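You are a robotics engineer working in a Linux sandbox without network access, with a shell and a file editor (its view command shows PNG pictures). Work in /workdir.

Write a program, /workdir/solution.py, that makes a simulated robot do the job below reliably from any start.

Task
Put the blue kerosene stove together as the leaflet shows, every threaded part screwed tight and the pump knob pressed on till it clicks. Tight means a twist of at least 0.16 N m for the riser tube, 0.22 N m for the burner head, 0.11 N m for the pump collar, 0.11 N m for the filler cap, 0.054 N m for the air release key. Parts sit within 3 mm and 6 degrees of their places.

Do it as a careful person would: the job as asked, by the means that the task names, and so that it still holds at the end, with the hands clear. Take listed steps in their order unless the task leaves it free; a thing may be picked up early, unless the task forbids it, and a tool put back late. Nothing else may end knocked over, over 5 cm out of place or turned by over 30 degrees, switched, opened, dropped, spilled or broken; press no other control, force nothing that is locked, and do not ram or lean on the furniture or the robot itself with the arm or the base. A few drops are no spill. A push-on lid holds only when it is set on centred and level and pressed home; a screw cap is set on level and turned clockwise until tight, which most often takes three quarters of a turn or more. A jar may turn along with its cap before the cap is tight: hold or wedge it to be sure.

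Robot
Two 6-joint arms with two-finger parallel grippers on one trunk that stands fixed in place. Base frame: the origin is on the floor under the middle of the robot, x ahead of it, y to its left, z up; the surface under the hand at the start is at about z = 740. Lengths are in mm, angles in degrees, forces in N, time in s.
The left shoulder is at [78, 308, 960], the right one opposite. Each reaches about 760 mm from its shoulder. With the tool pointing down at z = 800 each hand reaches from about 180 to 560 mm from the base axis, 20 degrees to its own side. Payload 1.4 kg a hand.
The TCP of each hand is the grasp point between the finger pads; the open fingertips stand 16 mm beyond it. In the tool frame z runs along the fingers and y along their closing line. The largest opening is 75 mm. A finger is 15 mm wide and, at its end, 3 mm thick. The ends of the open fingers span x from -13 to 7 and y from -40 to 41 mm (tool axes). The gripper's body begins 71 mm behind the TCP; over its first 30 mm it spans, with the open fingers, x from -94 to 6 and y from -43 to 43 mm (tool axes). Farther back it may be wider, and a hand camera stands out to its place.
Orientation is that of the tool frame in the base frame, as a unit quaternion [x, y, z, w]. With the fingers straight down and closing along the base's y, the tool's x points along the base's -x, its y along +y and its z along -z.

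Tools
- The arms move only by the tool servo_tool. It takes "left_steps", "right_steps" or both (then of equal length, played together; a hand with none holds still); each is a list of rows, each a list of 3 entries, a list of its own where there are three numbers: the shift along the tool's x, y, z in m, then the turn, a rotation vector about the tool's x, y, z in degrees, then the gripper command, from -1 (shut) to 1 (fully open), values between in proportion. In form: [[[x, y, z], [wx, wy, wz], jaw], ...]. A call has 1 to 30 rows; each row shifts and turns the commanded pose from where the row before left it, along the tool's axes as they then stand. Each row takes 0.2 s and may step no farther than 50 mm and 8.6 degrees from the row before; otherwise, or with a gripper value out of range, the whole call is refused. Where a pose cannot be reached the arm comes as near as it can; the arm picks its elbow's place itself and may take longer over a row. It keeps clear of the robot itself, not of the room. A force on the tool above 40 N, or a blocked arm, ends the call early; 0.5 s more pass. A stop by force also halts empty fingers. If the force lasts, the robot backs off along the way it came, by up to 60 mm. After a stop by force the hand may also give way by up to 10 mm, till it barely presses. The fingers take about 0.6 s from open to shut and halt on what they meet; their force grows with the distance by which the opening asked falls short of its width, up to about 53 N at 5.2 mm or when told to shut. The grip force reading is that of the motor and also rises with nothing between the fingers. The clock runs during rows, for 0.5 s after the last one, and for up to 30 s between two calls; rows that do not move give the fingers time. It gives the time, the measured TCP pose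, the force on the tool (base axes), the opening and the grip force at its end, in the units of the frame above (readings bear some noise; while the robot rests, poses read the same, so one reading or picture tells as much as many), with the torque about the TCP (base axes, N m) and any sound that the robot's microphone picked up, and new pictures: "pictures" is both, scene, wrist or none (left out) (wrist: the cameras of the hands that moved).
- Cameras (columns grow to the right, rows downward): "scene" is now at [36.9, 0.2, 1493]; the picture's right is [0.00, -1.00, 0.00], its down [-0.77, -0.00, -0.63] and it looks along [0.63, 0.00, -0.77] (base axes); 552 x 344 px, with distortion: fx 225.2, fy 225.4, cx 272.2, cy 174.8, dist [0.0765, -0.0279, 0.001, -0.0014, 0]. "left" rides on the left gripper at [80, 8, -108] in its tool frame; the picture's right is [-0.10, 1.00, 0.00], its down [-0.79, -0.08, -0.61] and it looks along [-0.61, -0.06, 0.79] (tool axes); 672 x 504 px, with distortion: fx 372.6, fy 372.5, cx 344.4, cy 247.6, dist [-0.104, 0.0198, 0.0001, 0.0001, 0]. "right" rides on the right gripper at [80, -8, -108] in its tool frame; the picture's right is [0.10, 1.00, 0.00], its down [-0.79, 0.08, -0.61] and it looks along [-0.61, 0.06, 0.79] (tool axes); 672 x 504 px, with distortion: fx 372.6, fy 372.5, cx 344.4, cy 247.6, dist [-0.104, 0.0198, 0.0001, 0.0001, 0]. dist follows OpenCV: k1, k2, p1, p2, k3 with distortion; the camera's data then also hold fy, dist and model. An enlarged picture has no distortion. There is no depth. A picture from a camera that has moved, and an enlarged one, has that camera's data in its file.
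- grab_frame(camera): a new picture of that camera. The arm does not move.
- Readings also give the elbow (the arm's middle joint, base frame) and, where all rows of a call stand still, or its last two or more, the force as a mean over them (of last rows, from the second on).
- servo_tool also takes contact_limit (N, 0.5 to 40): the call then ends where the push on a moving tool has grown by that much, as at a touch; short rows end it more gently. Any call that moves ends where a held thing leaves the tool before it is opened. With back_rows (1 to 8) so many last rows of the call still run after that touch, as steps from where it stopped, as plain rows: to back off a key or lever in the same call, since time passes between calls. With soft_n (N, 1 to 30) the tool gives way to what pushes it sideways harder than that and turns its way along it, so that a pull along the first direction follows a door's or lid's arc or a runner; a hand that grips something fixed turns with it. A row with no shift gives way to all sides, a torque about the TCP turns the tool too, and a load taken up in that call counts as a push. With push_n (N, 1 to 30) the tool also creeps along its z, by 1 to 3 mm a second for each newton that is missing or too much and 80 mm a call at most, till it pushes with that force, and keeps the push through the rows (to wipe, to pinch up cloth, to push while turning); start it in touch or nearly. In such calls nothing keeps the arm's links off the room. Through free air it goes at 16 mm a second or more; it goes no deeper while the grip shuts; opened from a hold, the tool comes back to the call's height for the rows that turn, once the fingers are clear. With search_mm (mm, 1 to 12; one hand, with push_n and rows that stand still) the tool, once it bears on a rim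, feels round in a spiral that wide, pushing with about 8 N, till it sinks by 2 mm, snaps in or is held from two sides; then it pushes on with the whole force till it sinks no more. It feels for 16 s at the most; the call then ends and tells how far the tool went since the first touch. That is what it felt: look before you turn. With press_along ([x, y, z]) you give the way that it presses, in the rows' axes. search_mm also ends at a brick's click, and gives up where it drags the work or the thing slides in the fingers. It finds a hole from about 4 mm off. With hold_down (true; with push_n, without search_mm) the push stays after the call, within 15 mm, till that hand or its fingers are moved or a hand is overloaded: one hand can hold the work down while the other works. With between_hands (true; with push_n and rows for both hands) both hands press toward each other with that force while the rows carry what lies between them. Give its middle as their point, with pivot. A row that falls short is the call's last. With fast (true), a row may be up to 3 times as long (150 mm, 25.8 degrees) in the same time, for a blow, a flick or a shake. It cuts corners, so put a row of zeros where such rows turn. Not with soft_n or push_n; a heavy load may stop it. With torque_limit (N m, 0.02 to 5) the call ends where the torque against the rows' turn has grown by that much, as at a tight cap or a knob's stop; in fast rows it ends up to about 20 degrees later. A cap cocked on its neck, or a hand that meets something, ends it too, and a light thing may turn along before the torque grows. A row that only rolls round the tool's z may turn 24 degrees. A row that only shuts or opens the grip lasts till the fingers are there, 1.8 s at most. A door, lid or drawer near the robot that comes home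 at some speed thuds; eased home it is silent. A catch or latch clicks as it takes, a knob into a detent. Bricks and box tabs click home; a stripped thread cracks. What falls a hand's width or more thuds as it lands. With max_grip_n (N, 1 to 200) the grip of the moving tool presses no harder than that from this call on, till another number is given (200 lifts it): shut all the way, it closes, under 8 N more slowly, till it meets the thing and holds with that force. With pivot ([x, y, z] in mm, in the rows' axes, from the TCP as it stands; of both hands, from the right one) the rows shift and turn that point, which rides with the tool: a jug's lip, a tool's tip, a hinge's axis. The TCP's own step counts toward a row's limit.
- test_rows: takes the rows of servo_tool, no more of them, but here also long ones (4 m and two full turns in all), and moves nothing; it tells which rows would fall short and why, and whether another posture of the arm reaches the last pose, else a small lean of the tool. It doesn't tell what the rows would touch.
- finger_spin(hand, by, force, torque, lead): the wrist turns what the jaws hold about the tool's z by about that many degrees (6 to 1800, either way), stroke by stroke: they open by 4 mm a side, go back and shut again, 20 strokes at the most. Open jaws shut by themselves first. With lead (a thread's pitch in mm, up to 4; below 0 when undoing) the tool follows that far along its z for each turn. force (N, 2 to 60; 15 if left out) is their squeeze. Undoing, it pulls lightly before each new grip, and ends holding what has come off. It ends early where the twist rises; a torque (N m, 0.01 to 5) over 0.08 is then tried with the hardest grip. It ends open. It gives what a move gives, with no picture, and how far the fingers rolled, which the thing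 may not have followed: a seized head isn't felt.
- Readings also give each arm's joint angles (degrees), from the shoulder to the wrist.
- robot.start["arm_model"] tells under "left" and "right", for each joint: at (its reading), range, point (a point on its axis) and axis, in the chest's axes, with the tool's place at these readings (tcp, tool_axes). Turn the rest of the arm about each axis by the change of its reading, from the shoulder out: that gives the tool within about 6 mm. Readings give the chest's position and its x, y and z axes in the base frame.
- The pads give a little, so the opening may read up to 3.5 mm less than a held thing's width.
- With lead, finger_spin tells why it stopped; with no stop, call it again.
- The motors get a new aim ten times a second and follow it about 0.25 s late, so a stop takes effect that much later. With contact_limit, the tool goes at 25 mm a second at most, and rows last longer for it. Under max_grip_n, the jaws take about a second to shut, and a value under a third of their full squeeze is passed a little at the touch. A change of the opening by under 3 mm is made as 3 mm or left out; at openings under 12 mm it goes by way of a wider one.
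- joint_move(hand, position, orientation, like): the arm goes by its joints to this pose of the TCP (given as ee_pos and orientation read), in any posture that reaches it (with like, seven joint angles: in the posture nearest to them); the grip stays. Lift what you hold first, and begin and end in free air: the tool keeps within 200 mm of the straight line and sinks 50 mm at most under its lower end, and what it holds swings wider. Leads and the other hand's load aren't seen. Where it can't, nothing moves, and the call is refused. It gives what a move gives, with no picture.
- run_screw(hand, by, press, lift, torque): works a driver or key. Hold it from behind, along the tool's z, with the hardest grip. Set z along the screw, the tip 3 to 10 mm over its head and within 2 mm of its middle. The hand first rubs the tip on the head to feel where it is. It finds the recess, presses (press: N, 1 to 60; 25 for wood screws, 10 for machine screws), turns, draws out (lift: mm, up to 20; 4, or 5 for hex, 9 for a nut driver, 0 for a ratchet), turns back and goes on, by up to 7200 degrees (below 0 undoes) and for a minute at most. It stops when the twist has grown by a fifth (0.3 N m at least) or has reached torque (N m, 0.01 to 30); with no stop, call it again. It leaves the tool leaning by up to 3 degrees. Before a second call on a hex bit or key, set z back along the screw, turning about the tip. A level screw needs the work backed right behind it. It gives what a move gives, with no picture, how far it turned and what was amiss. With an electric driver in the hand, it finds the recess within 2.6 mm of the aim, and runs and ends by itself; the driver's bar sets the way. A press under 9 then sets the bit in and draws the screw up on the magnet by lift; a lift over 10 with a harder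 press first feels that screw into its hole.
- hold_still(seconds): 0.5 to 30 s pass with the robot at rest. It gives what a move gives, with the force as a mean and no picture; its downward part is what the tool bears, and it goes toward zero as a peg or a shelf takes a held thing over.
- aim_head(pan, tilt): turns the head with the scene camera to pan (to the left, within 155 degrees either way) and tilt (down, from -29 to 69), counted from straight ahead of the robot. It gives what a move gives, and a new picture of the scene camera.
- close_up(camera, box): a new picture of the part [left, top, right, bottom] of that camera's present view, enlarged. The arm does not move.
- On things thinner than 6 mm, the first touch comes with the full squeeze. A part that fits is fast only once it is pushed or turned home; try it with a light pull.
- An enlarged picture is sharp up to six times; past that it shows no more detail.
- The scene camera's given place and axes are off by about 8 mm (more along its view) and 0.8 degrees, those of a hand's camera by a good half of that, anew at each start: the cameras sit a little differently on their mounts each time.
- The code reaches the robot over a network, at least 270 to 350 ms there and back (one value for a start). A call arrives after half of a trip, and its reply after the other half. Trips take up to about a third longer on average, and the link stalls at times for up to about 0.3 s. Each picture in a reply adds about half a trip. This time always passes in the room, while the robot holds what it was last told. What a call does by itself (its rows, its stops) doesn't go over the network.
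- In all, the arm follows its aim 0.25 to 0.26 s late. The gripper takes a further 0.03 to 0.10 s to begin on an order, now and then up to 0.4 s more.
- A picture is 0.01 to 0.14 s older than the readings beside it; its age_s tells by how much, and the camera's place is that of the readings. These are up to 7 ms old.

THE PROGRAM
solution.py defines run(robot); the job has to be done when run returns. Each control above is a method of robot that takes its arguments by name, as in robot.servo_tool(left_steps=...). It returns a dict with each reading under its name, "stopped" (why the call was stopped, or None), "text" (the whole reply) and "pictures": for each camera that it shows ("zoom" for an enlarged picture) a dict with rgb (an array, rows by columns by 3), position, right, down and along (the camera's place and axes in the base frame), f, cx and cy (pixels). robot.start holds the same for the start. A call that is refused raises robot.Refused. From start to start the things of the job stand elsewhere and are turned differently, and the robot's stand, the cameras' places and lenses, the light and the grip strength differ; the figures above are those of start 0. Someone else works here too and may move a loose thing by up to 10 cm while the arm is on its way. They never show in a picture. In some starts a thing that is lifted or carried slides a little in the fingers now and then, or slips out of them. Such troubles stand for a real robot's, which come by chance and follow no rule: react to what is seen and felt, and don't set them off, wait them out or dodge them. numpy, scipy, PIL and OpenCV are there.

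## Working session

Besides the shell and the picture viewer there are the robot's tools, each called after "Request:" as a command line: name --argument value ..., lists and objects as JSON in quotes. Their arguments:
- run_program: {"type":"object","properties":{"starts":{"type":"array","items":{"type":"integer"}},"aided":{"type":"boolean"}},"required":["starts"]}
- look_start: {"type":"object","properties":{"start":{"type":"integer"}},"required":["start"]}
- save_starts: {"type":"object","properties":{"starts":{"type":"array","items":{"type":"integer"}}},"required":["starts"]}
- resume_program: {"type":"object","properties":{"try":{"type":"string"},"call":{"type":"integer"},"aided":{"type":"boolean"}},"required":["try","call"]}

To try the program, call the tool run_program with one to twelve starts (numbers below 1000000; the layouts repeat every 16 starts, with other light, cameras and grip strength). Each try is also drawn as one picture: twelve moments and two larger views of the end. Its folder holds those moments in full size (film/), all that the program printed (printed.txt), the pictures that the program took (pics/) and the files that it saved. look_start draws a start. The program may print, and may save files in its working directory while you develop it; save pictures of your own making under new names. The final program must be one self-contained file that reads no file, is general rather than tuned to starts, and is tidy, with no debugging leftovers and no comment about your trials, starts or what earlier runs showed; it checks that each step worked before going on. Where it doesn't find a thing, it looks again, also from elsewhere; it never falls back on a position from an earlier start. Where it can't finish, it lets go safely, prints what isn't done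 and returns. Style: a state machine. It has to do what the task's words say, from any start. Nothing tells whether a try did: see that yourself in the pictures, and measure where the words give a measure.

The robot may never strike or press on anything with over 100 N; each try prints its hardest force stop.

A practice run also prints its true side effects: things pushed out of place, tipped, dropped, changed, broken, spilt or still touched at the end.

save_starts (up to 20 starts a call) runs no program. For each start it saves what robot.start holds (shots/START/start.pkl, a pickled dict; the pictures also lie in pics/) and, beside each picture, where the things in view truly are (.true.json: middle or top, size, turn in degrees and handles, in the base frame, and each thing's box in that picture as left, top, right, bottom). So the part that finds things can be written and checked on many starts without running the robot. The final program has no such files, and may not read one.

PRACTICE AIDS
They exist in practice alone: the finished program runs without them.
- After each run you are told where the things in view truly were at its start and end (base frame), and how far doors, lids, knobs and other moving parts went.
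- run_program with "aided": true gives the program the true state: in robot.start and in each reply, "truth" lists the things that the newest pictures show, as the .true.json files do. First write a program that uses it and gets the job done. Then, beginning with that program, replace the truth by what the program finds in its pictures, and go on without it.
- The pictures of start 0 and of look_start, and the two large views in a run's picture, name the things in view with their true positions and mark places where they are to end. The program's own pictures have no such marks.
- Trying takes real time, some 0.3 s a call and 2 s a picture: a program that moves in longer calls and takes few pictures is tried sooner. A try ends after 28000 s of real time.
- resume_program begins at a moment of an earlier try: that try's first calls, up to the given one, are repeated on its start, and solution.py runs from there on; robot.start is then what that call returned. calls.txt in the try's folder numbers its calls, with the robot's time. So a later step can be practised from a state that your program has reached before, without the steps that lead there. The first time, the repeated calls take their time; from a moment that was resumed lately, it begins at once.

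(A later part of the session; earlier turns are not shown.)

Request:
run_program --starts '[532,533,527,536,537,538,539,540]' --aided true

```text
start 532: the program ran to its end; ended at 1391 s after 633 calls; force stops 0; side effects: none; picture: runs/028_start532/film.png
truly, at the start (base frame, mm): stove tank middle [512.0, -10.0, 801.0], turned -96.0 degrees; priming cup middle [405.0, -281.0, 746.0], turned -79.0 degrees; inner burner cap middle [549.0, -233.0, 749.0], turned -108.0 degrees; outer burner cap middle [671.0, -269.0, 754.0], turned -99.0 degrees; stove leg middle [457.0, 370.0, 827.0], turned 167.0 degrees; stove leg middle [445.0, 321.0, 827.0], turned 167.0 degrees; stove leg middle [434.0, 272.0, 827.0], turned 167.0 degrees; pot ring middle [657.0, 271.0, 750.0], turned -74.0 degrees; pump plunger middle [408.0, 227.0, 800.0], turned -103.0 degrees; riser tube middle [497.0, -232.0, 769.0], turned -103.0 degrees; burner head middle [469.0, -373.0, 763.0], turned -87.0 degrees; pump collar middle [629.0, -343.0, 747.0], turned -74.0 degrees; pump knob middle [564.0, -355.0, 751.0], turned -83.0 degrees; filler cap middle [411.0, 466.0, 752.0], turned -54.0 degrees; air release key middle [513.0, -311.0, 751.0], turned -54.0 degrees; stove leg rack middle [437.0, 297.0, 759.0], turned -103.0 degrees
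truly, at the end (base frame, mm): stove tank middle [328.0, -27.0, 801.0], turned -90.0 degrees; outer burner cap middle [328.0, 41.0, 866.0], turned -53.0 degrees; stove leg middle [328.0, 106.0, 827.0], turned 90.0 degrees; stove leg middle [384.0, 9.0, 827.0], turned -30.0 degrees; stove leg middle [273.0, 9.0, 827.0], turned -150.0 degrees; pot ring middle [327.0, 42.0, 902.0], turned 180.0 degrees; pump plunger middle [358.0, -123.0, 850.0], turned -148.0 degrees; burner head middle [328.0, 41.0, 841.0], turned -45.0 degrees; pump collar middle [357.0, -124.0, 859.0], turned -44.0 degrees; pump knob middle [358.0, -123.0, 902.0], turned -51.0 degrees; filler cap middle [297.0, -124.0, 858.0], turned -172.0 degrees; air release key middle [297.0, -124.0, 875.0], turned 29.0 degrees; stove leg rack middle [437.0, 297.0, 759.0], turned -103.0 degrees
The stove is put together.

start 533: the program ran to its end; ended at 1543 s after 672 calls; force stops 0; side effects: none; picture: runs/028_start533/film.png
truly, at the start (base frame, mm): stove tank middle [539.0, -1.0, 801.0], turned -99.0 degrees; priming cup middle [384.0, -223.0, 746.0], turned -105.0 degrees; inner burner cap middle [566.0, -206.0, 749.0], turned -73.0 degrees; outer burner cap middle [460.0, -213.0, 754.0], turned -88.0 degrees; stove leg middle [496.0, 373.0, 827.0], turned -180.0 degrees; stove leg middle [496.0, 323.0, 827.0], turned -180.0 degrees; stove leg middle [496.0, 273.0, 827.0], turned -180.0 degrees; pot ring middle [666.0, 331.0, 750.0], turned -96.0 degrees; pump plunger middle [481.0, 223.0, 800.0], turned -90.0 degrees; riser tube middle [388.0, -134.0, 769.0], turned -84.0 degrees; burner head middle [464.0, -365.0, 763.0], turned -93.0 degrees; pump collar middle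 [594.0, -320.0, 747.0], turned -110.0 degrees; pump knob middle [589.0, -263.0, 751.0], turned -129.0 degrees; filler cap middle [590.0, 489.0, 752.0], turned -56.0 degrees; air release key middle [518.0, -492.0, 751.0], turned -111.0 degrees; stove leg rack middle [493.0, 298.0, 759.0], turned -90.0 degrees
truly, at the end (base frame, mm): stove tank middle [311.0, -34.0, 801.0], turned -88.0 degrees; priming cup middle [308.0, 35.0, 822.0], turned -46.0 degrees; outer burner cap middle [307.0, 35.0, 866.0], turned -57.0 degrees; stove leg middle [496.0, 373.0, 827.0], turned -180.0 degrees; stove leg middle [496.0, 323.0, 827.0], turned -180.0 degrees; stove leg middle [496.0, 273.0, 827.0], turned -180.0 degrees; pot ring middle [666.0, 331.0, 750.0], turned -96.0 degrees; pump plunger middle [344.0, -128.0, 850.0], turned 160.0 degrees; riser tube middle [308.0, 35.0, 799.0], turned 17.0 degrees; burner head middle [308.0, 35.0, 841.0], turned -50.0 degrees; pump collar middle [343.0, -129.0, 859.0], turned -62.0 degrees; pump knob middle [344.0, -128.0, 902.0], turned -97.0 degrees; filler cap middle [284.0, -131.0, 858.0], turned -148.0 degrees; air release key middle [284.0, -131.0, 875.0], turned 32.0 degrees; stove leg rack middle [493.0, 298.0, 759.0], turned -90.0 degrees
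Setback: the leg is out of reach
Setback: the leg is out of reach
Setback: the leg is out of reach
Setback: the leg is out of reach
Setback: the leg is out of reach
Setback: the leg is out of reach
Setback: the leg is out of reach
Setback: the leg is out of reach
Setback: the leg is out of reach
Not done: leg, leg, leg, pot ring, filler cap, air release key, pump plunger, pump collar, pump knob
Setback: the fingers sit askew on the air release key
The stove is put together.

start 527: the program ran to its end; ended at 112 s after 58 calls; force stops 0; side effects: pstove riser is still touched; picture: runs/028_start527/film.png
truly, at the start (base frame, mm): stove tank middle [607.0, -55.0, 801.0], turned -85.0 degrees; priming cup middle [442.0, -309.0, 746.0], turned -74.0 degrees; inner burner cap middle [504.0, -273.0, 749.0], turned -91.0 degrees; outer burner cap middle [619.0, -292.0, 754.0], turned -125.0 degrees; stove leg middle [472.0, 333.0, 827.0], turned -179.0 degrees; stove leg middle [473.0, 283.0, 827.0], turned -180.0 degrees; stove leg middle [473.0, 233.0, 827.0], turned -180.0 degrees; pot ring middle [618.0, 222.0, 750.0], turned -106.0 degrees; pump plunger middle [458.0, 183.0, 800.0], turned -89.0 degrees; riser tube middle [398.0, -132.0, 769.0], turned -94.0 degrees; burner head middle [434.0, -423.0, 763.0], turned -108.0 degrees; pump collar middle [534.0, -338.0, 747.0], turned -99.0 degrees; pump knob middle [794.0, -307.0, 751.0], turned -115.0 degrees; filler cap middle [373.0, 301.0, 752.0], turned -92.0 degrees; air release key middle [538.0, -413.0, 751.0], turned -111.0 degrees; stove leg rack middle [470.0, 258.0, 759.0], turned -89.0 degrees
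truly, at the end (base frame, mm): stove tank middle [607.0, -55.0, 801.0], turned -85.0 degrees; priming cup middle [442.0, -309.0, 746.0], turned -74.0 degrees; inner burner cap middle [504.0, -273.0, 749.0], turned -91.0 degrees; outer burner cap middle [619.0, -292.0, 754.0], turned -125.0 degrees; stove leg middle [472.0, 333.0, 827.0], turned -179.0 degrees; stove leg middle [473.0, 283.0, 827.0], turned -180.0 degrees; stove leg middle [473.0, 233.0, 827.0], turned -180.0 degrees; pot ring middle [618.0, 222.0, 750.0], turned -106.0 degrees; pump plunger middle [458.0, 183.0, 800.0], turned -89.0 degrees; riser tube middle [394.0, -129.0, 769.0], turned -130.0 degrees; pump collar middle [534.0, -338.0, 747.0], turned -99.0 degrees; pump knob middle [794.0, -307.0, 751.0], turned -115.0 degrees; filler cap middle [373.0, 301.0, 752.0], turned -92.0 degrees; stove leg rack middle [470.0, 258.0, 759.0], turned -89.0 degrees
Setback: the riser tube has slipped in the fingers
Setback: the riser tube does not get down to the table
Setback: the riser tube does not get down to the table
Setback: the riser tube does not get down to the table
Setback: the riser tube does not get down to the table
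Setback: the riser tube does not get down to the table
Setback: the riser tube does not get down to the table
Setback: the riser tube does not get down to the table
Setback: the riser tube does not get down to the table
The right hand could not be parked: the riser tube does not get down to the table
Not done: riser tube, priming cup, burner head, inner burner cap, outer burner cap, leg, leg, leg, pot ring, filler cap, air release key, pump plunger, pump collar, pump knob

start 536: the program ran to its end; ended at 1517 s after 701 calls; force stops 0; side effects: none; picture: runs/028_start536/film.png
truly, at the start (base frame, mm): stove tank middle [553.0, 38.0, 801.0], turned -85.0 degrees; priming cup middle [481.0, -222.0, 746.0], turned -82.0 degrees; inner burner cap middle [647.0, -211.0, 749.0], turned -77.0 degrees; outer burner cap middle [553.0, -233.0, 754.0], turned -101.0 degrees; stove leg middle [447.0, 422.0, 827.0], turned 165.0 degrees; stove leg middle [435.0, 374.0, 827.0], turned 165.0 degrees; stove leg middle [422.0, 325.0, 827.0], turned 165.0 degrees; pot ring middle [620.0, 336.0, 750.0], turned -72.0 degrees; pump plunger middle [395.0, 281.0, 800.0], turned -105.0 degrees; riser tube middle [407.0, -160.0, 769.0], turned -84.0 degrees; burner head middle [409.0, -226.0, 763.0], turned -79.0 degrees; pump collar middle [514.0, -306.0, 747.0], turned -63.0 degrees; pump knob middle [658.0, -344.0, 751.0], turned -116.0 degrees; filler cap middle [550.0, 473.0, 752.0], turned -99.0 degrees; air release key middle [591.0, -301.0, 751.0], turned -67.0 degrees; stove leg rack middle [426.0, 350.0, 759.0], turned -105.0 degrees
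truly, at the end (base frame, mm): stove tank middle [339.0, -22.0, 801.0], turned -89.0 degrees; outer burner cap middle [339.0, 46.0, 866.0], turned 3.0 degrees; stove leg middle [337.0, 110.0, 827.0], turned 91.0 degrees; stove leg middle [394.0, 14.0, 827.0], turned -29.0 degrees; stove leg middle [284.0, 14.0, 827.0], turned -149.0 degrees; pot ring middle [339.0, 46.0, 902.0], turned 91.0 degrees; pump plunger middle [369.0, -118.0, 850.0], turned -163.0 degrees; riser tube middle [338.0, 46.0, 799.0], turned -104.0 degrees; burner head middle [338.0, 46.0, 841.0], turned -32.0 degrees; pump collar middle [369.0, -119.0, 859.0], turned -34.0 degrees; pump knob middle [369.0, -118.0, 902.0], turned -86.0 degrees; filler cap middle [309.0, -119.0, 858.0], turned 82.0 degrees; air release key middle [309.0, -119.0, 875.0], turned -149.0 degrees; stove leg rack middle [418.0, 349.0, 759.0], turned -108.0 degrees
Setback: the fingers have missed the air release key
The stove is put together.

start 537: the program ran to its end; ended at 1420 s after 665 calls; force stops 0; side effects: none; picture: runs/028_start537/film.png
truly, at the start (base frame, mm): stove tank middle [514.0, 34.0, 801.0], turned -91.0 degrees; priming cup middle [358.0, -139.0, 746.0], turned -127.0 degrees; inner burner cap middle [528.0, -219.0, 749.0], turned -106.0 degrees; outer burner cap middle [579.0, -263.0, 754.0], turned -92.0 degrees; stove leg middle [446.0, 420.0, 827.0], turned -176.0 degrees; stove leg middle [450.0, 370.0, 827.0], turned -176.0 degrees; stove leg middle [453.0, 320.0, 827.0], turned -176.0 degrees; pot ring middle [607.0, 296.0, 750.0], turned -90.0 degrees; pump plunger middle [442.0, 269.0, 800.0], turned -86.0 degrees; riser tube middle [450.0,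 -163.0, 769.0], turned -98.0 degrees; burner head middle [391.0, -292.0, 763.0], turned -76.0 degrees; pump collar middle [530.0, -356.0, 747.0], turned -90.0 degrees; pump knob middle [688.0, -223.0, 751.0], turned -80.0 degrees; filler cap middle [618.0, 496.0, 752.0], turned -97.0 degrees; air release key middle [468.0, -268.0, 751.0], turned -86.0 degrees; stove leg rack middle [449.0, 345.0, 759.0], turned -86.0 degrees
truly, at the end (base frame, mm): stove tank middle [321.0, -21.0, 801.0], turned -88.0 degrees; outer burner cap middle [320.0, 47.0, 866.0], turned 76.0 degrees; stove leg middle [318.0, 112.0, 827.0], turned 92.0 degrees; stove leg middle [375.0, 18.0, 827.0], turned -28.0 degrees; stove leg middle [264.0, 14.0, 827.0], turned -149.0 degrees; pot ring middle [320.0, 49.0, 902.0], turned -89.0 degrees; pump plunger middle [353.0, -116.0, 850.0], turned -132.0 degrees; burner head middle [319.0, 48.0, 841.0], turned -44.0 degrees; pump collar middle [353.0, -116.0, 859.0], turned -104.0 degrees; pump knob middle [353.0, -116.0, 902.0], turned -46.0 degrees; filler cap middle [293.0, -118.0, 858.0], turned -176.0 degrees; air release key middle [293.0, -118.0, 875.0], turned -149.0 degrees; stove leg rack middle [449.0, 346.0, 759.0], turned -86.0 degrees
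Setback: the priming cup is not where it was
Setback: the priming cup does not slide down
The stove is put together.

start 538: the program ran to its end; ended at 1391 s after 624 calls; force stops 0; side effects: none; picture: runs/028_start538/film.png
truly, at the start (base frame, mm): stove tank middle [645.0, 35.0, 801.0], turned -87.0 degrees; priming cup middle [427.0, -234.0, 746.0], turned -108.0 degrees; inner burner cap middle [530.0, -185.0, 749.0], turned -73.0 degrees; outer burner cap middle [629.0, -230.0, 754.0], turned -99.0 degrees; stove leg middle [390.0, 421.0, 827.0], turned -167.0 degrees; stove leg middle [401.0, 372.0, 827.0], turned -167.0 degrees; stove leg middle [412.0, 324.0, 827.0], turned -167.0 degrees; pot ring middle [618.0, 333.0, 750.0], turned -111.0 degrees; pump plunger middle [409.0, 272.0, 800.0], turned -77.0 degrees; riser tube middle [471.0, -167.0, 769.0], turned -127.0 degrees; burner head middle [489.0, -317.0, 763.0], turned -97.0 degrees; pump collar middle [561.0, -267.0, 747.0], turned -66.0 degrees; pump knob middle [559.0, -349.0, 751.0], turned -54.0 degrees; filler cap middle [385.0, 504.0, 752.0], turned -72.0 degrees; air release key middle [431.0, -345.0, 751.0], turned -105.0 degrees; stove leg rack middle [404.0, 347.0, 759.0], turned -77.0 degrees
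truly, at the end (base frame, mm): stove tank middle [332.0, -12.0, 801.0], turned -87.0 degrees; outer burner cap middle [329.0, 57.0, 866.0], turned -55.0 degrees; stove leg middle [325.0, 121.0, 827.0], turned 93.0 degrees; stove leg middle [386.0, 27.0, 827.0], turned -27.0 degrees; stove leg middle [275.0, 21.0, 827.0], turned -147.0 degrees; pot ring middle [329.0, 57.0, 902.0], turned -177.0 degrees; pump plunger middle [367.0, -106.0, 850.0], turned -127.0 degrees; burner head middle [329.0, 56.0, 841.0], turned -69.0 degrees; pump collar middle [367.0, -107.0, 859.0], turned -109.0 degrees; pump knob middle [367.0, -106.0, 902.0], turned 50.0 degrees; filler cap middle [307.0, -110.0, 858.0], turned -146.0 degrees; air release key middle [307.0, -110.0, 875.0], turned -147.0 degrees; stove leg rack middle [404.0, 347.0, 759.0], turned -77.0 degrees
The stove is put together.

start 539: the program ran to its end; ended at 375 s after 206 calls; force stops 0; side effects: none; picture: runs/028_start539/film.png
truly, at the start (base frame, mm): stove tank middle [641.0, 53.0, 801.0], turned -93.0 degrees; priming cup middle [410.0, -177.0, 746.0], turned -89.0 degrees; inner burner cap middle [531.0, -213.0, 749.0], turned -93.0 degrees; outer burner cap middle [602.0, -236.0, 754.0], turned -64.0 degrees; stove leg middle [376.0, 401.0, 827.0], turned -152.0 degrees; stove leg middle [399.0, 357.0, 827.0], turned -152.0 degrees; stove leg middle [422.0, 313.0, 827.0], turned -152.0 degrees; pot ring middle [655.0, 406.0, 750.0], turned -80.0 degrees; pump plunger middle [432.0, 262.0, 800.0], turned -62.0 degrees; riser tube middle [484.0, -144.0, 769.0], turned -63.0 degrees; burner head middle [400.0, -337.0, 763.0], turned -117.0 degrees; pump collar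 middle [464.0, -256.0, 747.0], turned -110.0 degrees; pump knob middle [575.0, -337.0, 751.0], turned -129.0 degrees; filler cap middle [471.0, 540.0, 752.0], turned -76.0 degrees; air release key middle [595.0, -394.0, 751.0], turned -108.0 degrees; stove leg rack middle [408.0, 334.0, 759.0], turned -62.0 degrees
truly, at the end (base frame, mm): stove tank middle [326.0, -23.0, 801.0], turned -88.0 degrees; priming cup middle [293.0, -406.0, 746.0], turned -130.0 degrees; inner burner cap middle [531.0, -213.0, 749.0], turned -93.0 degrees; outer burner cap middle [472.0, -148.0, 754.0], turned -25.0 degrees; stove leg middle [376.0, 401.0, 827.0], turned -152.0 degrees; stove leg middle [399.0, 357.0, 827.0], turned -152.0 degrees; stove leg middle [422.0, 313.0, 827.0], turned -152.0 degrees; pot ring middle [655.0, 406.0, 750.0], turned -80.0 degrees; pump plunger middle [432.0, 262.0, 800.0], turned -62.0 degrees; riser tube middle [489.0, -419.0, 769.0], turned -101.0 degrees; burner head middle [400.0, -337.0, 763.0], turned -117.0 degrees; pump collar middle [464.0, -256.0, 747.0], turned -110.0 degrees; pump knob middle [575.0, -337.0, 751.0], turned -129.0 degrees; filler cap middle [437.0, 465.0, 752.0], turned -60.0 degrees; air release key middle [595.0, -394.0, 751.0], turned -108.0 degrees; stove leg rack middle [408.0, 334.0, 759.0], turned -62.0 degrees
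Setback: the pump collar is not where it was
Setback: the pump collar is not where it seemed to be
Setback: the pump collar is not where it seemed to be
Setback: the pump collar is not where it seemed to be
Setback: the pump collar is not where it seemed to be
Setback: the pump collar is not where it seemed to be
Setback: the pump collar is not where it seemed to be
Setback: the pump collar is not where it seemed to be
Setback: the pump collar is not where it seemed to be
Not done: riser tube, priming cup, burner head, inner burner cap, outer burner cap, leg, leg, leg, pot ring, filler cap, air release key, pump plunger, pump collar, pump knob

start 540: the program ran to its end; ended at 1507 s after 692 calls; force stops 0; side effects: none; picture: runs/028_start540/film.png
truly, at the start (base frame, mm): stove tank middle [609.0, 54.0, 801.0], turned -93.0 degrees; priming cup middle [447.0, -178.0, 746.0], turned -95.0 degrees; inner burner cap middle [534.0, -149.0, 749.0], turned -57.0 degrees; outer burner cap middle [563.0, -246.0, 754.0], turned -53.0 degrees; stove leg middle [400.0, 423.0, 827.0], turned -160.0 degrees; stove leg middle [417.0, 376.0, 827.0], turned -160.0 degrees; stove leg middle [435.0, 329.0, 827.0], turned -160.0 degrees; pot ring middle [650.0, 347.0, 750.0], turned -72.0 degrees; pump plunger middle [438.0, 277.0, 800.0], turned -70.0 degrees; riser tube middle [604.0, -174.0, 769.0], turned -66.0 degrees; burner head middle [368.0, -241.0, 763.0], turned -70.0 degrees; pump collar middle [478.0, -298.0, 747.0], turned -75.0 degrees; pump knob middle [661.0, -190.0, 751.0], turned -116.0 degrees; filler cap middle [495.0, 520.0, 752.0], turned -58.0 degrees; air release key middle [571.0, -325.0, 751.0], turned -76.0 degrees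; stove leg rack middle [424.0, 351.0, 759.0], turned -70.0 degrees
truly, at the end (base frame, mm): stove tank middle [323.0, -20.0, 801.0], turned -91.0 degrees; outer burner cap middle [323.0, 48.0, 866.0], turned 96.0 degrees; stove leg middle [325.0, 111.0, 827.0], turned 89.0 degrees; stove leg middle [379.0, 15.0, 827.0], turned -31.0 degrees; stove leg middle [268.0, 16.0, 827.0], turned -151.0 degrees; pot ring middle [323.0, 47.0, 902.0], turned 179.0 degrees; pump plunger middle [352.0, -117.0, 850.0], turned -118.0 degrees; riser tube middle [324.0, 48.0, 799.0], turned -46.0 degrees; burner head middle [324.0, 48.0, 841.0], turned -30.0 degrees; pump collar middle [351.0, -117.0, 859.0], turned -44.0 degrees; pump knob middle [352.0, -117.0, 902.0], turned -99.0 degrees; filler cap middle [291.0, -117.0, 858.0], turned -166.0 degrees; air release key middle [291.0, -117.0, 875.0], turned 29.0 degrees; stove leg rack middle [423.0, 351.0, 759.0], turned -70.0 degrees
The stove is put together.
```

```bash
cd /workdir && cut -c1-260 runs/028_start527/dev.txt | tail -75
```

```text
0s c0 p3 STATE survey
4s c8 p9 adopt ((r head 0 .90 950) (ng cup 0 .90 910) (r tube 0 .93 844) (er cap 0 .98 869) (collar 0 .91 965) (se key 0 .89 995) (er cap 0 .99 929) (er cap 0 .95 997) (p knob 0 .79 1108) (t ring 0 .88 971))
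4s c8 p9 STATE calibrate
15s c10 p10 left fingers [1.1 -.68 -1.6] .90
19s c12 p11 sight tank 107.3 [27.7 14.0 2.7 .92 -1.2 -.52] .99 383
22s c14 p12 sight tank 17.2 [-2.6 -4.3 .01 .13 .23 -.35] .97 393
30s c17 p13 right fingers [-4.3 -1.9 2.1] .97
34s c19 p14 sight tank 95.1 [23.6 27.7 16.8 3.4 -4.1 1.9] 1.0 410
37s c21 p15 sight tank 17.2 [-3.4 .62 -.70 .89 .43 .45] .98 393
45s c24 p16 sight rack 9.0 [-1.8 14.6 -2.2 -.41 1.3 -1.6] .96 367
45s c24 p16 drawbacks (0 8 16 24 32 40)
45s c24 p16 STATE clear_way
45s c24 p16 haul (322 40 -90) -18 (riser tube)
55s c27 p17 adopt ((r tube 0 .98 13) (er cap 0 .93 12))
55s c27 p17 sight riser tube 6.0 [.47 .43 -.67 -.31 .33 -4.3] 1.0 78
55s c27 p17 before right riser tube 0 -26.2 [-11.5 5.2 .00 .00 .00 1.8]
60s c29 p17 place_at ([-.86 -.83 -1.2])
61s c30 p17 shut 24.6 [-.05 -.42 .44] (T [127.9 -214.0] .00 57.0 -8.0 0)
64s c31 p17 SETBACK Trouble('the riser tube has slipped in the fingers')
64s c31 p17 STATE recover
69s c34 p17 lowered [-.75 -.10 28.2]
69s c34 p17 SETBACK Trouble('the riser tube does not get down to the table')
69s c34 p17 STATE recover
74s c37 p17 lowered [.10 .49 28.2]
74s c37 p17 SETBACK Trouble('the riser tube does not get down to the table')
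74s c37 p17 STATE recover
80s c40 p17 lowered [.95 -.00 28.3]
80s c40 p17 SETBACK Trouble('the riser tube does not get down to the table')
80s c40 p17 STATE recover
85s c43 p17 lowered [2.3 .24 28.1]
85s c43 p17 SETBACK Trouble('the riser tube does not get down to the table')
85s c43 p17 STATE recover
90s c46 p17 lowered [2.3 .55 28.2]
90s c46 p17 SETBACK Trouble('the riser tube does not get down to the table')
90s c46 p17 STATE recover
96s c49 p17 lowered [3.6 1.3 28.1]
96s c49 p17 SETBACK Trouble('the riser tube does not get down to the table')
96s c49 p17 STATE recover
101s c52 p17 lowered [4.4 1.5 27.9]
101s c52 p17 SETBACK Trouble('the riser tube does not get down to the table')
101s c52 p17 STATE recover
107s c55 p17 lowered [1.4 -.03 28.0]
107s c55 p17 SETBACK Trouble('the riser tube does not get down to the table')
112s c58 p17 lowered [2.0 .18 28.2]
```

```bash
cd /workdir && cut -c1-240 runs/028_start539/dev.txt | grep -v "place_at\|sight " | tail -110
```

```text
101s c49 p18 STATE resume
101s c49 p18 STATE clear_way
101s c49 p18 haul (322 40 -90) 0 ()
101s c49 p18 STATE move_tank
122s c58 p20 tank grips (17.1 21.7)
124s c59 p20 drag .04 ([-.33 .04 1.5] [-.48 -.20 5.4]) ([.00 .00 2.0] [.00 .00 2.0]) (T [644.6 122.2] -93.0 0)
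126s c60 p20 drag .11 ([-2.9 .11 3.5] [-6.5 -2.6 8.4]) ([-10.5 -1.0 1.0] [-11.4 -2.6 -.91]) (T [623.4 118.3] -92.0 0)
127s c61 p20 drag .19 ([-5.2 .17 5.3] [-11.1 -4.5 12.9]) ([-10.9 -.72 .27] [-14.9 -3.8 -1.5]) (T [589.2 109.3] -91.0 0)
129s c62 p20 drag .31 ([-6.1 .30 5.9] [-11.1 -4.5 14.0]) ([-5.4 .97 -.52] [-10.2 -3.4 -2.0]) (T [550.0 101.3] -90.0 0)
131s c63 p20 drag .42 ([-6.2 .32 5.8] [-11.1 -4.6 14.0]) ([-1.4 .41 -1.1] [-9.5 -3.7 -2.6]) (T [514.0 91.3] -90.0 0)
132s c64 p20 drag .54 ([-6.2 .36 5.5] [-11.0 -4.7 14.0]) ([-1.3 .60 -1.4] [-10.0 -3.5 -2.3]) (T [477.8 82.3] -89.0 0)
134s c65 p20 drag .65 ([-6.2 .30 5.0] [-11.0 -4.8 14.0]) ([-2.4 .22 -2.4] [-10.2 -3.2 -2.8]) (T [440.8 73.3] -89.0 0)
136s c66 p20 drag .77 ([-6.2 .26 4.2] [-11.0 -4.8 14.0]) ([-1.3 .30 -2.4] [-9.5 -2.8 -2.1]) (T [401.8 63.3] -89.0 0)
138s c67 p20 drag .89 ([-6.1 .24 3.3] [-11.0 -4.9 14.0]) ([-.59 .52 -2.6] [-8.7 -2.0 -1.8]) (T [361.6 53.3] -88.0 0)
139s c68 p20 drag 1.0 ([-6.2 .18 2.2] [-10.9 -4.9 14.0]) ([-1.1 .46 -2.7] [-8.7 -1.4 -1.9]) (T [325.6 45.3] -88.0 0)
141s c69 p20 drag 1.0 ([-6.2 .07 .87] [-10.9 -5.0 14.0]) ([-.19 .05 -2.9] [-8.5 -1.8 -2.5]) (T [324.6 45.3] -88.0 0)
142s c70 p20 drag 1.0 ([-6.2 -.01 -.44] [-10.9 -5.1 14.0]) ([.82 .03 -2.9] [-8.1 -1.6 -2.4]) (T [324.6 45.3] -88.0 0)
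144s c71 p20 drag 1.0 ([-6.1 -.06 -1.7] [-10.9 -5.1 14.0]) ([1.2 .06 -2.8] [-7.9 -1.9 -2.3]) (T [324.6 45.3] -88.0 0)
146s c72 p20 drag 1.0 ([-5.9 -.09 -2.0] [-10.8 -5.1 14.0]) ([1.7 .12 -2.9] [-7.7 -1.8 -2.3]) (T [324.6 45.3] -88.0 0)
147s c73 p20 drag 1.0 ([-5.7 -.10 -2.0] [-10.8 -5.2 14.0]) ([1.9 .23 -2.9] [-7.6 -1.8 -2.3]) (T [323.6 45.3] -88.0 0)
162s c80 p21 adopt ()
166s c82 p22 adopt ()
170s c84 p23 adopt ((er cap 0 .98 5))
179s c87 p24 adopt ((collar 0 .74 8) (er cap 0 .95 9))
183s c89 p25 adopt ()
187s c91 p26 adopt ((r head 0 .94 19) (collar 0 .86 10))
187s c91 p26 tank [322.2 39.4 740.0] -88.5 (T [323.6 45.3] -88.0 0) (True True True True True True True True True True True True True True)
187s c91 p26 STATE lay_out
203s c94 p27 adopt ((se key 0 .90 17) (er cap 0 .94 7) (er cap 0 .97 3) (p knob 0 .85 13))
203s c94 p27 before right outer burner cap 20 4.3 [-2.1 -2.7 .00 .00 .00 .00]
211s c99 p27 shut 39.9 [1.8 .64 2.5] (T [294.8 267.3] .00 28.0 24.0 0)
218s c102 p27 lowered [-2.1 -1.5 -2.4]
222s c104 p27 put outer burner cap 0 [468.0 -151.5 740.0] (T [198.3 141.5] .00 28.0 63.0 0)
222s c104 p27 STATE resume
222s c104 p27 STATE lay_out
230s c107 p28 twins filler cap -.00 -.00
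230s c107 p28 adopt ((collar 0 .48 None))
230s c107 p28 SETBACK Trouble('the pump collar is not where it was')
230s c107 p28 STATE recover
233s c109 p28 STATE resume
233s c109 p28 STATE search
235s c111 p29 adopt ((collar 90 .58 None))
240s c117 p34 adopt ((collar 0 .91 91))
240s c117 p34 STATE resume
240s c117 p34 STATE examine
247s c119 p35 adopt ((collar 90 .53 None))
247s c119 p35 SETBACK Trouble('the pump collar is not where it seemed to be')
247s c119 p35 STATE recover
250s c121 p35 STATE resume
250s c121 p35 STATE search
253s c123 p36 adopt ((collar 90 .53 None))
257s c129 p41 adopt ((collar 0 .91 2))
257s c129 p41 STATE resume
257s c129 p41 STATE examine
264s c131 p42 adopt ((collar 90 .53 None))
264s c131 p42 SETBACK Trouble('the pump collar is not where it seemed to be')
264s c131 p42 STATE recover
267s c133 p42 STATE resume
267s c133 p42 STATE search
270s c135 p43 adopt ((collar 90 .55 None))
274s c141 p48 adopt ((collar 0 .91 2))
274s c141 p48 STATE resume
274s c141 p48 STATE examine
282s c143 p49 adopt ((collar 90 .51 None))
282s c143 p49 SETBACK Trouble('the pump collar is not where it seemed to be')
282s c143 p49 STATE recover
284s c145 p49 STATE resume
284s c145 p49 STATE search
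286s c147 p50 adopt ((collar 90 .55 None))
291s c153 p55 adopt ((collar 0 .91 0))
291s c153 p55 STATE resume
291s c153 p55 STATE examine
298s c155 p56 adopt ((collar 90 .54 None))
298s c155 p56 SETBACK Trouble('the pump collar is not where it seemed to be')
298s c155 p56 STATE recover
301s c157 p56 STATE resume
301s c157 p56 STATE search
304s c159 p57 adopt ((collar 90 .53 None))
308s c165 p62 adopt ((collar 0 .92 2))
308s c165 p62 STATE resume
308s c165 p62 STATE examine
316s c167 p63 adopt ((collar 90 .53 None))
316s c167 p63 SETBACK Trouble('the pump collar is not where it seemed to be')
316s c167 p63 STATE recover
319s c169 p63 STATE resume
319s c169 p63 STATE search
321s c171 p64 adopt ((collar 90 .54 None))
326s c177 p69 adopt ((collar 0 .91 0))
326s c177 p69 STATE resume
326s c177 p69 STATE examine
334s c179 p70 adopt ((collar 90 .51 None))
334s c179 p70 SETBACK Trouble('the pump collar is not where it seemed to be')
334s c179 p70 STATE recover
337s c181 p70 STATE resume
337s c181 p70 STATE search
339s c183 p71 adopt ((collar 90 .54 None))
343s c189 p76 adopt ((collar 0 .91 1))
343s c189 p76 STATE resume
343s c189 p76 STATE examine
351s c191 p77 adopt ((collar 90 .54 None))
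351s c191 p77 SETBACK Trouble('the pump collar is not where it seemed to be')
351s c191 p77 STATE recover
354s c193 p77 STATE resume
354s c193 p77 STATE search
356s c195 p78 adopt ((collar 90 .53 None))
361s c201 p83 adopt ((collar 0 .91 1))
361s c201 p83 STATE resume
361s c201 p83 STATE examine
369s c203 p84 adopt ((collar 90 .49 None))
369s c203 p84 SETBACK Trouble('the pump collar is not where it seemed to be')
```

```bash
cd /workdir && cut -c1-300 runs/028_start533/dev.txt | grep -n "drawbacks\|haul\|tank \[\|SETBACK\|drag\|=====" | head -60
```

```text
11:49s c24 p16 drawbacks (0 8 16 24 32 40)
13:49s c24 p16 haul (324 50 -90) 0 (riser tube)
23:79s c36 p17 haul (324 50 -90) 0 ()
30:102s c46 p19 drag .05 ([-.24 .07 1.5] [-.31 -.12 5.5]) ([-.00 -.00 2.0] [-.00 .00 2.0]) (T [549.7 66.5] -99.0 0)
31:104s c47 p19 drag .15 ([-2.1 .19 3.2] [-2.7 -.66 7.2]) ([-11.3 -.42 1.3] [-11.0 -.86 -.24]) (T [535.1 68.9] -96.0 0)
32:105s c48 p19 drag .19 ([-4.7 .03 5.4] [-8.9 -2.7 11.9]) ([-17.5 -2.8 1.1] [-23.9 -5.8 -.50]) (T [512.1 66.9] -96.0 0)
33:107s c49 p19 drag .34 ([-5.4 -.08 6.1] [-11.4 -3.6 14.0]) ([-5.0 -1.1 .72] [-12.1 -4.5 -1.0]) (T [475.0 61.0] -95.0 0)
34:109s c50 p19 drag .54 ([-5.7 .10 6.5] [-11.5 -3.5 14.0]) ([-1.7 1.3 .76] [-5.3 -.18 -.15]) (T [425.6 58.2] -93.0 0)
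35:110s c51 p19 drag .73 ([-5.5 .06 6.5] [-11.5 -3.5 14.0]) ([1.6 -.50 .19] [-2.8 -.76 -.11]) (T [379.2 55.3] -91.0 0)
36:112s c52 p19 drag .93 ([-5.3 .18 6.4] [-11.4 -3.6 14.0]) ([2.5 .44 -.16] [-3.6 -1.3 .14]) (T [330.8 51.3] -89.0 0)
37:114s c53 p19 drag 1.0 ([-4.8 .46 6.2] [-11.4 -3.6 14.0]) ([3.7 1.0 -.49] [-1.8 -.35 -.27]) (T [312.4 52.2] -87.0 0)
50:154s c71 p25 tank [316.7 50.3 740.0] -88.0 (T [312.4 52.2] -87.0 0) (True True True True True False True True True True True True True True)
52:154s c71 p25 haul (322 40 -90) 0 ()
59:176s c79 p27 drag .82 ([.04 .10 2.0] [-.70 -.43 6.3]) ([.00 .00 2.0] [.00 .00 2.0]) (T [315.6 52.3] -88.0 1)
60:178s c80 p27 drag 1.0 ([.09 -.87 .70] [-2.2 -2.3 9.0]) ([3.2 -6.4 -2.3] [-1.6 -7.5 .90]) (T [315.6 52.3] -88.0 1)
61:180s c81 p27 drag 1.0 ([.16 -2.0 -.94] [-3.8 -4.4 11.9]) ([3.8 -7.3 -3.2] [-1.9 -8.4 .72]) (T [315.6 52.3] -88.0 1)
62:182s c82 p27 drag 1.0 ([.19 -3.1 -2.0] [-5.3 -6.4 14.0]) ([3.3 -7.1 -3.1] [-1.7 -8.2 .68]) (T [317.8 48.3] -89.0 1)
75:222s c100 p33 tank [321.0 48.1 740.0] -89.4 (T [316.8 49.3] -89.0 0) (True True True True True False True True True True True True True True)
77:222s c100 p33 haul (326 38 -98) 0 ()
84:244s c108 p35 drag .43 ([.03 .09 1.9] [-.70 -.41 6.3]) ([.00 .00 2.0] [.00 .00 2.0]) (T [318.8 48.3] -89.0 0)
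85:246s c109 p35 drag 1.0 ([.41 -.06 1.8] [-4.0 -2.3 10.7]) ([4.2 -1.9 -.14] [-8.4 -5.0 .69]) (T [332.0 42.0] -95.0 3)
86:247s c110 p35 drag 1.0 ([-.25 -.72 -.10] [-8.0 -3.6 14.0]) ([-5.7 -2.2 -4.5] [-13.0 -3.9 -2.8]) (T [331.0 41.0] -95.0 3)
87:249s c111 p35 drag 1.0 ([-.88 -1.2 -2.0] [-11.1 -4.6 14.0]) ([-5.9 -.74 -4.5] [-11.5 -3.3 -2.9]) (T [327.1 38.9] -96.0 2)
100:290s c129 p41 tank [332.6 38.9 740.0] -96.2 (T [328.0 40.0] -95.0 0) (True True True True True False True True True True True True True True)
102:290s c129 p41 haul (324 28 -90) 0 (priming cup)
112:322s c140 p42 haul (324 28 -90) 0 ()
119:342s c150 p44 drag .51 ([.01 .07 1.8] [-.78 -.42 6.4]) ([.00 -.00 2.0] [.00 .00 2.0]) (T [320.4 37.3] -92.0 0)
120:344s c151 p44 drag 1.0 ([-.55 -.51 2.4] [-.45 -1.1 6.7]) ([-4.4 -3.3 1.8] [3.4 -3.3 1.3]) (T [310.8 34.3] -89.0 0)
121:346s c152 p44 drag 1.0 ([-.70 -1.4 2.9] [.93 -1.9 6.0]) ([.55 -6.4 1.9] [7.3 -5.9 .93]) (T [309.6 34.3] -88.0 0)
122:348s c153 p44 drag 1.0 ([-.65 -2.0 3.4] [2.3 -2.5 5.1]) ([1.9 -5.1 1.6] [6.9 -4.8 .81]) (T [308.6 33.3] -88.0 0)
135:388s c171 p50 tank [312.7 32.8 740.0] -88.5 (T [308.6 33.3] -88.0 0) (True True True True True False True True True True True True True True)
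167:475s c204 p53 ===== riser tube 115MB
212:606s c253 p58 ===== priming cup 115MB
246:654s c277 p63 ===== burner head 115MB
294:788s c326 p68 ===== inner burner cap 115MB
330:845s c356 p73 ===== outer burner cap 115MB
361:896s c383 p78 ===== leg 115MB
362:896s c383 p78 SETBACK Trouble('the leg is out of reach')
366:900s c385 p78 ===== leg 115MB
367:900s c385 p78 SETBACK Trouble('the leg is out of reach')
371:903s c387 p78 ===== leg 115MB
372:903s c387 p78 SETBACK Trouble('the leg is out of reach')
376:905s c389 p78 ===== leg 115MB
377:905s c389 p78 SETBACK Trouble('the leg is out of reach')
381:908s c391 p78 ===== leg 115MB
382:908s c391 p78 SETBACK Trouble('the leg is out of reach')
386:911s c393 p78 ===== leg 115MB
387:911s c393 p78 SETBACK Trouble('the leg is out of reach')
391:913s c395 p78 ===== leg 115MB
392:913s c395 p78 SETBACK Trouble('the leg is out of reach')
396:916s c397 p78 ===== leg 115MB
397:916s c397 p78 SETBACK Trouble('the leg is out of reach')
401:919s c399 p78 ===== leg 115MB
402:919s c399 p78 SETBACK Trouble('the leg is out of reach')
405:926s c402 p78 ===== filler cap 115MB
446:1033s c445 p83 ===== air release key 115MB
506:1162s c501 p86 SETBACK Trouble('the fingers sit askew on the air release key')
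543:1262s c543 p95 ===== pump plunger 146MB
577:1332s c575 p98 ===== pump collar 146MB
650:1477s c638 p105 ===== pump knob 146MB
```

```bash
cd /workdir && cut -c1-250 runs/028_start533/dev.txt | sed -n 1,60p; cut -c1-250 runs/027_start533/dev.txt | grep -n "drawbacks\|haul\|tank \[\|SETBACK\|before left leg\|tip " | head -30; ls runs/028_start533 runs/028_start533/p | head -40; cat devlog.py
```

```text
0s c0 p3 STATE survey
4s c8 p9 adopt ((r head 0 .93 951) (ng cup 0 .84 867) (r tube 0 .93 851) (er cap 0 .96 1078) (collar 0 .91 1010) (se key 0 .92 1033) (er cap 0 .98 963) (er cap 0 .95 903) (p knob 0 .82 989) (t ring 0 .93 1063))
4s c8 p9 STATE calibrate
18s c10 p10 left fingers [1.8 -3.0 -3.3] .94
22s c12 p11 sight tank 104.5 [-20.4 12.4 -7.3 .96 2.3 2.2] .98 324
25s c14 p12 sight tank 17.2 [.54 -4.5 2.1 .21 .50 -.44] .99 374
33s c17 p13 right fingers [2.4 2.6 -2.4] .93
37s c19 p14 sight tank 93.3 [-8.1 -3.7 .98 -1.6 -1.5 3.2] .99 344
40s c21 p15 sight tank 16.0 [-.42 5.6 .65 .70 -.11 .55] .99 347
49s c24 p16 sight rack 9.0 [.28 .25 -.46 -.14 1.2 -.48] .93 400
49s c24 p16 drawbacks (0 8 16 24 32 40)
49s c24 p16 STATE clear_way
49s c24 p16 haul (324 50 -90) 0 (riser tube)
59s c27 p17 adopt ((r tube 0 .96 5) (er cap 0 .96 5))
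59s c27 p17 sight riser tube 6.0 [1.2 -.10 .18 -.60 .19 10.3] 1.0 77
59s c27 p17 before right riser tube 0 77.7 [-.95 -4.1 .00 .00 .00 4.5]
65s c30 p17 place_at ([2.5 1.1 -1.4] [.69 .50 2.4])
67s c31 p17 shut 24.6 [-.86 -.07 2.3] (T [223.4 -129.3] .00 58.0 13.0 1)
75s c34 p17 lowered [.37 .68 -.06]
79s c36 p17 put riser tube 0 [320.5 -314.3 740.0] (T [411.5 -172.4] .00 57.0 59.0 0)
79s c36 p17 STATE resume
79s c36 p17 STATE clear_way
79s c36 p17 haul (324 50 -90) 0 ()
79s c36 p17 STATE move_tank
87s c39 p18 sight tank 7.5 [2.1 2.7 .31 -.42 -.20 -.08] .98 358
91s c41 p18 place_at ([3.7 -3.1 -1.0] [.34 -1.2 .57])
95s c43 p19 sight tank 6.1 [-.65 -.25 .07 -.17 -.16 -.17] .86 333
98s c44 p19 place_at ([.86 1.9 -1.6])
100s c45 p19 tank grips (17.0 21.9)
102s c46 p19 drag .05 ([-.24 .07 1.5] [-.31 -.12 5.5]) ([-.00 -.00 2.0] [-.00 .00 2.0]) (T [549.7 66.5] -99.0 0)
104s c47 p19 drag .15 ([-2.1 .19 3.2] [-2.7 -.66 7.2]) ([-11.3 -.42 1.3] [-11.0 -.86 -.24]) (T [535.1 68.9] -96.0 0)
105s c48 p19 drag .19 ([-4.7 .03 5.4] [-8.9 -2.7 11.9]) ([-17.5 -2.8 1.1] [-23.9 -5.8 -.50]) (T [512.1 66.9] -96.0 0)
107s c49 p19 drag .34 ([-5.4 -.08 6.1] [-11.4 -3.6 14.0]) ([-5.0 -1.1 .72] [-12.1 -4.5 -1.0]) (T [475.0 61.0] -95.0 0)
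109s c50 p19 drag .54 ([-5.7 .10 6.5] [-11.5 -3.5 14.0]) ([-1.7 1.3 .76] [-5.3 -.18 -.15]) (T [425.6 58.2] -93.0 0)
110s c51 p19 drag .73 ([-5.5 .06 6.5] [-11.5 -3.5 14.0]) ([1.6 -.50 .19] [-2.8 -.76 -.11]) (T [379.2 55.3] -91.0 0)
112s c52 p19 drag .93 ([-5.3 .18 6.4] [-11.4 -3.6 14.0]) ([2.5 .44 -.16] [-3.6 -1.3 .14]) (T [330.8 51.3] -89.0 0)
114s c53 p19 drag 1.0 ([-4.8 .46 6.2] [-11.4 -3.6 14.0]) ([3.7 1.0 -.49] [-1.8 -.35 -.27]) (T [312.4 52.2] -87.0 0)
129s c60 p20 sight tank 40.3 [-7.1 2.4 1.4 .26 .68 .11] .97 291
129s c60 p20 adopt ()
133s c62 p21 sight tank 7.5 [3.3 2.1 .95 .23 .18 -.02] 1.0 330
133s c62 p21 adopt ()
137s c64 p22 sight tank 5 [.73 -1.9 -.07 -.09 .34 -.04] .97 313
137s c64 p22 adopt ((r tube 0 .96 5))
146s c67 p23 sight tank 7.4 [3.0 4.6 2.4 .83 .26 -.01] .99 395
146s c67 p23 adopt ((er cap 0 .97 8) (er cap 0 .96 10))
150s c69 p24 sight tank 5.6 [-.73 -5.3 .54 -.24 .06 -.18] .96 341
150s c69 p24 adopt ()
154s c71 p25 sight tank 5.6 [.42 -4.8 .59 .16 -.13 -.31] .98 357
154s c71 p25 adopt ((er cap 0 .96 13))
154s c71 p25 tank [316.7 50.3 740.0] -88.0 (T [312.4 52.2] -87.0 0) (True True True True True False True True True True True True True True)
154s c71 p25 STATE clear_way
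154s c71 p25 haul (322 40 -90) 0 ()
154s c71 p25 STATE move_tank
163s c73 p26 sight tank 5 [1.6 .22 .93 -.51 .14 .10] .99 304
166s c74 p26 place_at ([.29 -1.0 .72])
170s c76 p27 sight tank 5 [-.36 1.3 -1.3 -.14 .07 .13] .87 310
173s c77 p27 place_at ([.29 .45 -2.1])
174s c78 p27 tank grips (17.0 21.9)
176s c79 p27 drag .82 ([.04 .10 2.0] [-.70 -.43 6.3]) ([.00 .00 2.0] [.00 .00 2.0]) (T [315.6 52.3] -88.0 1)
178s c80 p27 drag 1.0 ([.09 -.87 .70] [-2.2 -2.3 9.0]) ([3.2 -6.4 -2.3] [-1.6 -7.5 .90]) (T [315.6 52.3] -88.0 1)
11:48s c24 p16 drawbacks (300 308 316 324 332 40)
13:48s c24 p16 haul (347 18 -80) 18 (priming cup riser tube)
22:78s c35 p17 haul (347 18 -80) 0 (riser tube outer burner cap)
31:100s c45 p18 haul (347 18 -80) 18 ()
58:180s c83 p26 tank [341.4 21.1 740.0] -79.0 (T [338.8 23.8] -78.0 0) (True True True True True True True True True True True True True True)
97:290s c127 p30 tip 10 0 [-.66 -.75 .00] [49.2 41.1 87.1 41.4 -.64 4.0] (-105 75)
137:415s c171 p35 tip 10 0 [-.66 -.75 .00] [49.2 38.4 82.8 48.2 -.79 4.0] (-120 90)
173:467s c198 p40 tip 10 0 [-.66 -.75 .00] [49.2 36.2 81.1 52.3 -.78 4.0] (-120 90)
250:599s c266 p44 SETBACK Trouble('the burner head does not go in')
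266:629s c282 p47 tip 10 0 [-.66 -.75 .00] [49.3 36.5 80.9 52.4 -.77 3.9] (-120 90)
309:759s c329 p52 tip 6 0 [-.66 -.75 .00] [49.3 41.0 69.7 63.1 -.83 3.9] (-120 90)
346:816s c359 p61 tip 6 0 [-.66 -.75 .00] [49.3 41.5 69.2 63.4 -.82 4.0] (-120 90)
372:864s c383 p66 before left leg 10 -4.9 [-4.2 -.66 .00 .00 .00 -.14]
376:874s c389 p66 tip 10 0 [.06 1.00 .00] [-47.0 19.2 95.1 61.8 2.3 -90.6] (0 0)
420:955s c430 p73 before left leg 0 85.6 [1.5 -2.4 .00 .00 .00 -.44]
424:964s c435 p73 tip 10 0 [-.44 .90 .00] [-31.1 27.0 86.0 61.9 -5.8 -104.5] (0 0)
466:1046s c477 p82 before left leg 20 -84.7 [2.6 .30 .00 .00 .00 .77]
470:1056s c482 p82 tip 10 0 [-.83 .56 .00] [-40.8 -1.4 119.2 43.3 16.8 -51.8] (0 0)
508:1124s c519 p91 tip 0 0 [-.71 .70 .00] [-45.2 4.0 116.7 31.6 -18.4 26.5] (-15 -15)
539:1190s c554 p102 tip 5 0 [-.88 -.48 .00] [29.6 20.0 104.4 51.6 -1.0 -.59] (-105 105)
640:1349s c638 p106 SETBACK Trouble('the filler cap does not go in')
696:1462s c692 p118 tip 5 0 [-.88 -.48 .00] [27.8 19.5 105.5 50.3 -.83 12.6] (-120 90)
738:1571s c736 p123 tip 7 0 [-.88 -.48 .00] [29.6 15.7 103.7 53.4 -1.1 -.52] (-90 90)
767:1651s c766 p125 SETBACK Trouble('the fingers sit askew on the air release key')
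777:1670s c778 p128 tip 7 0 [-.88 -.48 .00] [21.3 7.9 115.2 50.4 .34 79.1] (-177.8 2.2)
800:1736s c804 p131 tip 8 0 [-.62 .78 .00] [-50.7 31.3 78.0 30.7 1.2 -3.4] (-30 15)
850:1840s c854 p134 tip 6 0 [-.90 -.44 .00] [25.6 30.7 87.8 56.4 -.71 10.5] (-120 90)
965:2036s c951 p138 SETBACK Trouble('the pump collar does not go in')
981:2063s c966 p141 tip 6 0 [-.90 -.44 .00] [25.6 30.6 88.0 55.4 -.93 10.6] (-120 90)
runs/028_start533:
calls.txt
dev.txt
film
film.png
log.pkl
p
pics
printed.txt
solution.py

runs/028_start533/p:
001_s.png
002_r.png
003_l.png
004_s.png
005_sz.png
006_sz.png
007_sz.png
008_sz.png
009_sz.png
010_l.png
011_l.png
012_l.png
013_r.png
014_r.png
015_r.png
016_l.png
017_r.png
018_l.png
019_r.png
020_r.png
021_r.png
022_r.png
023_l.png
024_l.png
025_l.png
026_l.png
027_r.png
028_r.png
import pickle, os, cv2, time
import re
KNOWN=re.compile(r'(text|time_s|(left|right)(_ee_pos|_orientation|_wrist_|_grip_|_joint angles|_elbow|_mean force| joints allow)|chest |head pan|truth|arm_model|pictures|real|taken|hardest press|stops so far|[0-9.]+ times;)')
class Cut(BaseException): pass
class Log:
    say=None; limit=1200
    """wraps robot; appends (name,args,reply without rgb) to log.pkl; own copies of the pictures in p/"""
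    def __init__(s,robot):
        s._r=robot; s.start=robot.start; s.Refused=robot.Refused; s._f=open('log.pkl','ab'); s._n=0; s.calls=0; s.last=dict(robot.start)
        os.makedirs('p',exist_ok=True); s._rec('start',{},robot.start)
    def _rec(s,name,k,r):
        d={a:b for a,b in r.items() if a!='pictures'}; d['pictures']={}
        for c,p in (r.get('pictures') or {}).items():
            s._n+=1; p['n']=s._n
            p['file']=os.path.abspath(f'p/{s._n:03d}_{k.get("camera",c)[0]}{"z" if c=="zoom" else ""}.png')
            cv2.imwrite(p['file'],p['rgb'][:,:,::-1],[cv2.IMWRITE_PNG_COMPRESSION,1])
            d['pictures'][c]={a:b for a,b in p.items() if a!='rgb'}
        d['call']=s.calls
        pickle.dump((name,k,d),s._f); s._f.flush()
    def note(s,tag,**k):
        pickle.dump(('note:'+tag,k,{'call':s.calls}),s._f); s._f.flush()
    def __getattr__(s,name):
        f=getattr(s._r,name)
        def g(**k):
            s.calls+=1
            if s.last.get('time_s',0)>s.limit or s.calls>1500: raise Cut()
            t=time.time(); r=f(**k); r['real']=time.time()-t; s._rec(name,k,r); s.last.update({a:b for a,b in r.items() if a in('time_s','truth')})
            odd={a:b for a,b in r.items() if not KNOWN.match(a) and b is not None}
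            if odd and s.say: s.say('REPLY',name,odd)
            return r
        return g
def rundir(run):
    import glob
    return glob.glob(f'/workdir/runs/{int(run):03d}_*')[0]
def load(run):
    import glob, json
    d=rundir(run); out=[]
    with open(d+'/log.pkl','rb') as f:
        while True:
            try: e=pickle.load(f)
            except EOFError: break
            for c,p in e[2].get('pictures',{}).items():
                if 'file' not in p:
                    for j in glob.glob(f'{d}/pics/*_{c}.json'):
                        m=json.load(open(j))
                        if m['position']==list(p['position']) and m['cx']==p['cx'] and m['cy']==p['cy']: p['file']=j[:-4]+'png'
            out.append(e)
    return out
def rgb(p):
    if 'rgb' not in p: p['rgb']=cv2.imread(p['file'])[:,:,::-1].copy()
    return p
```

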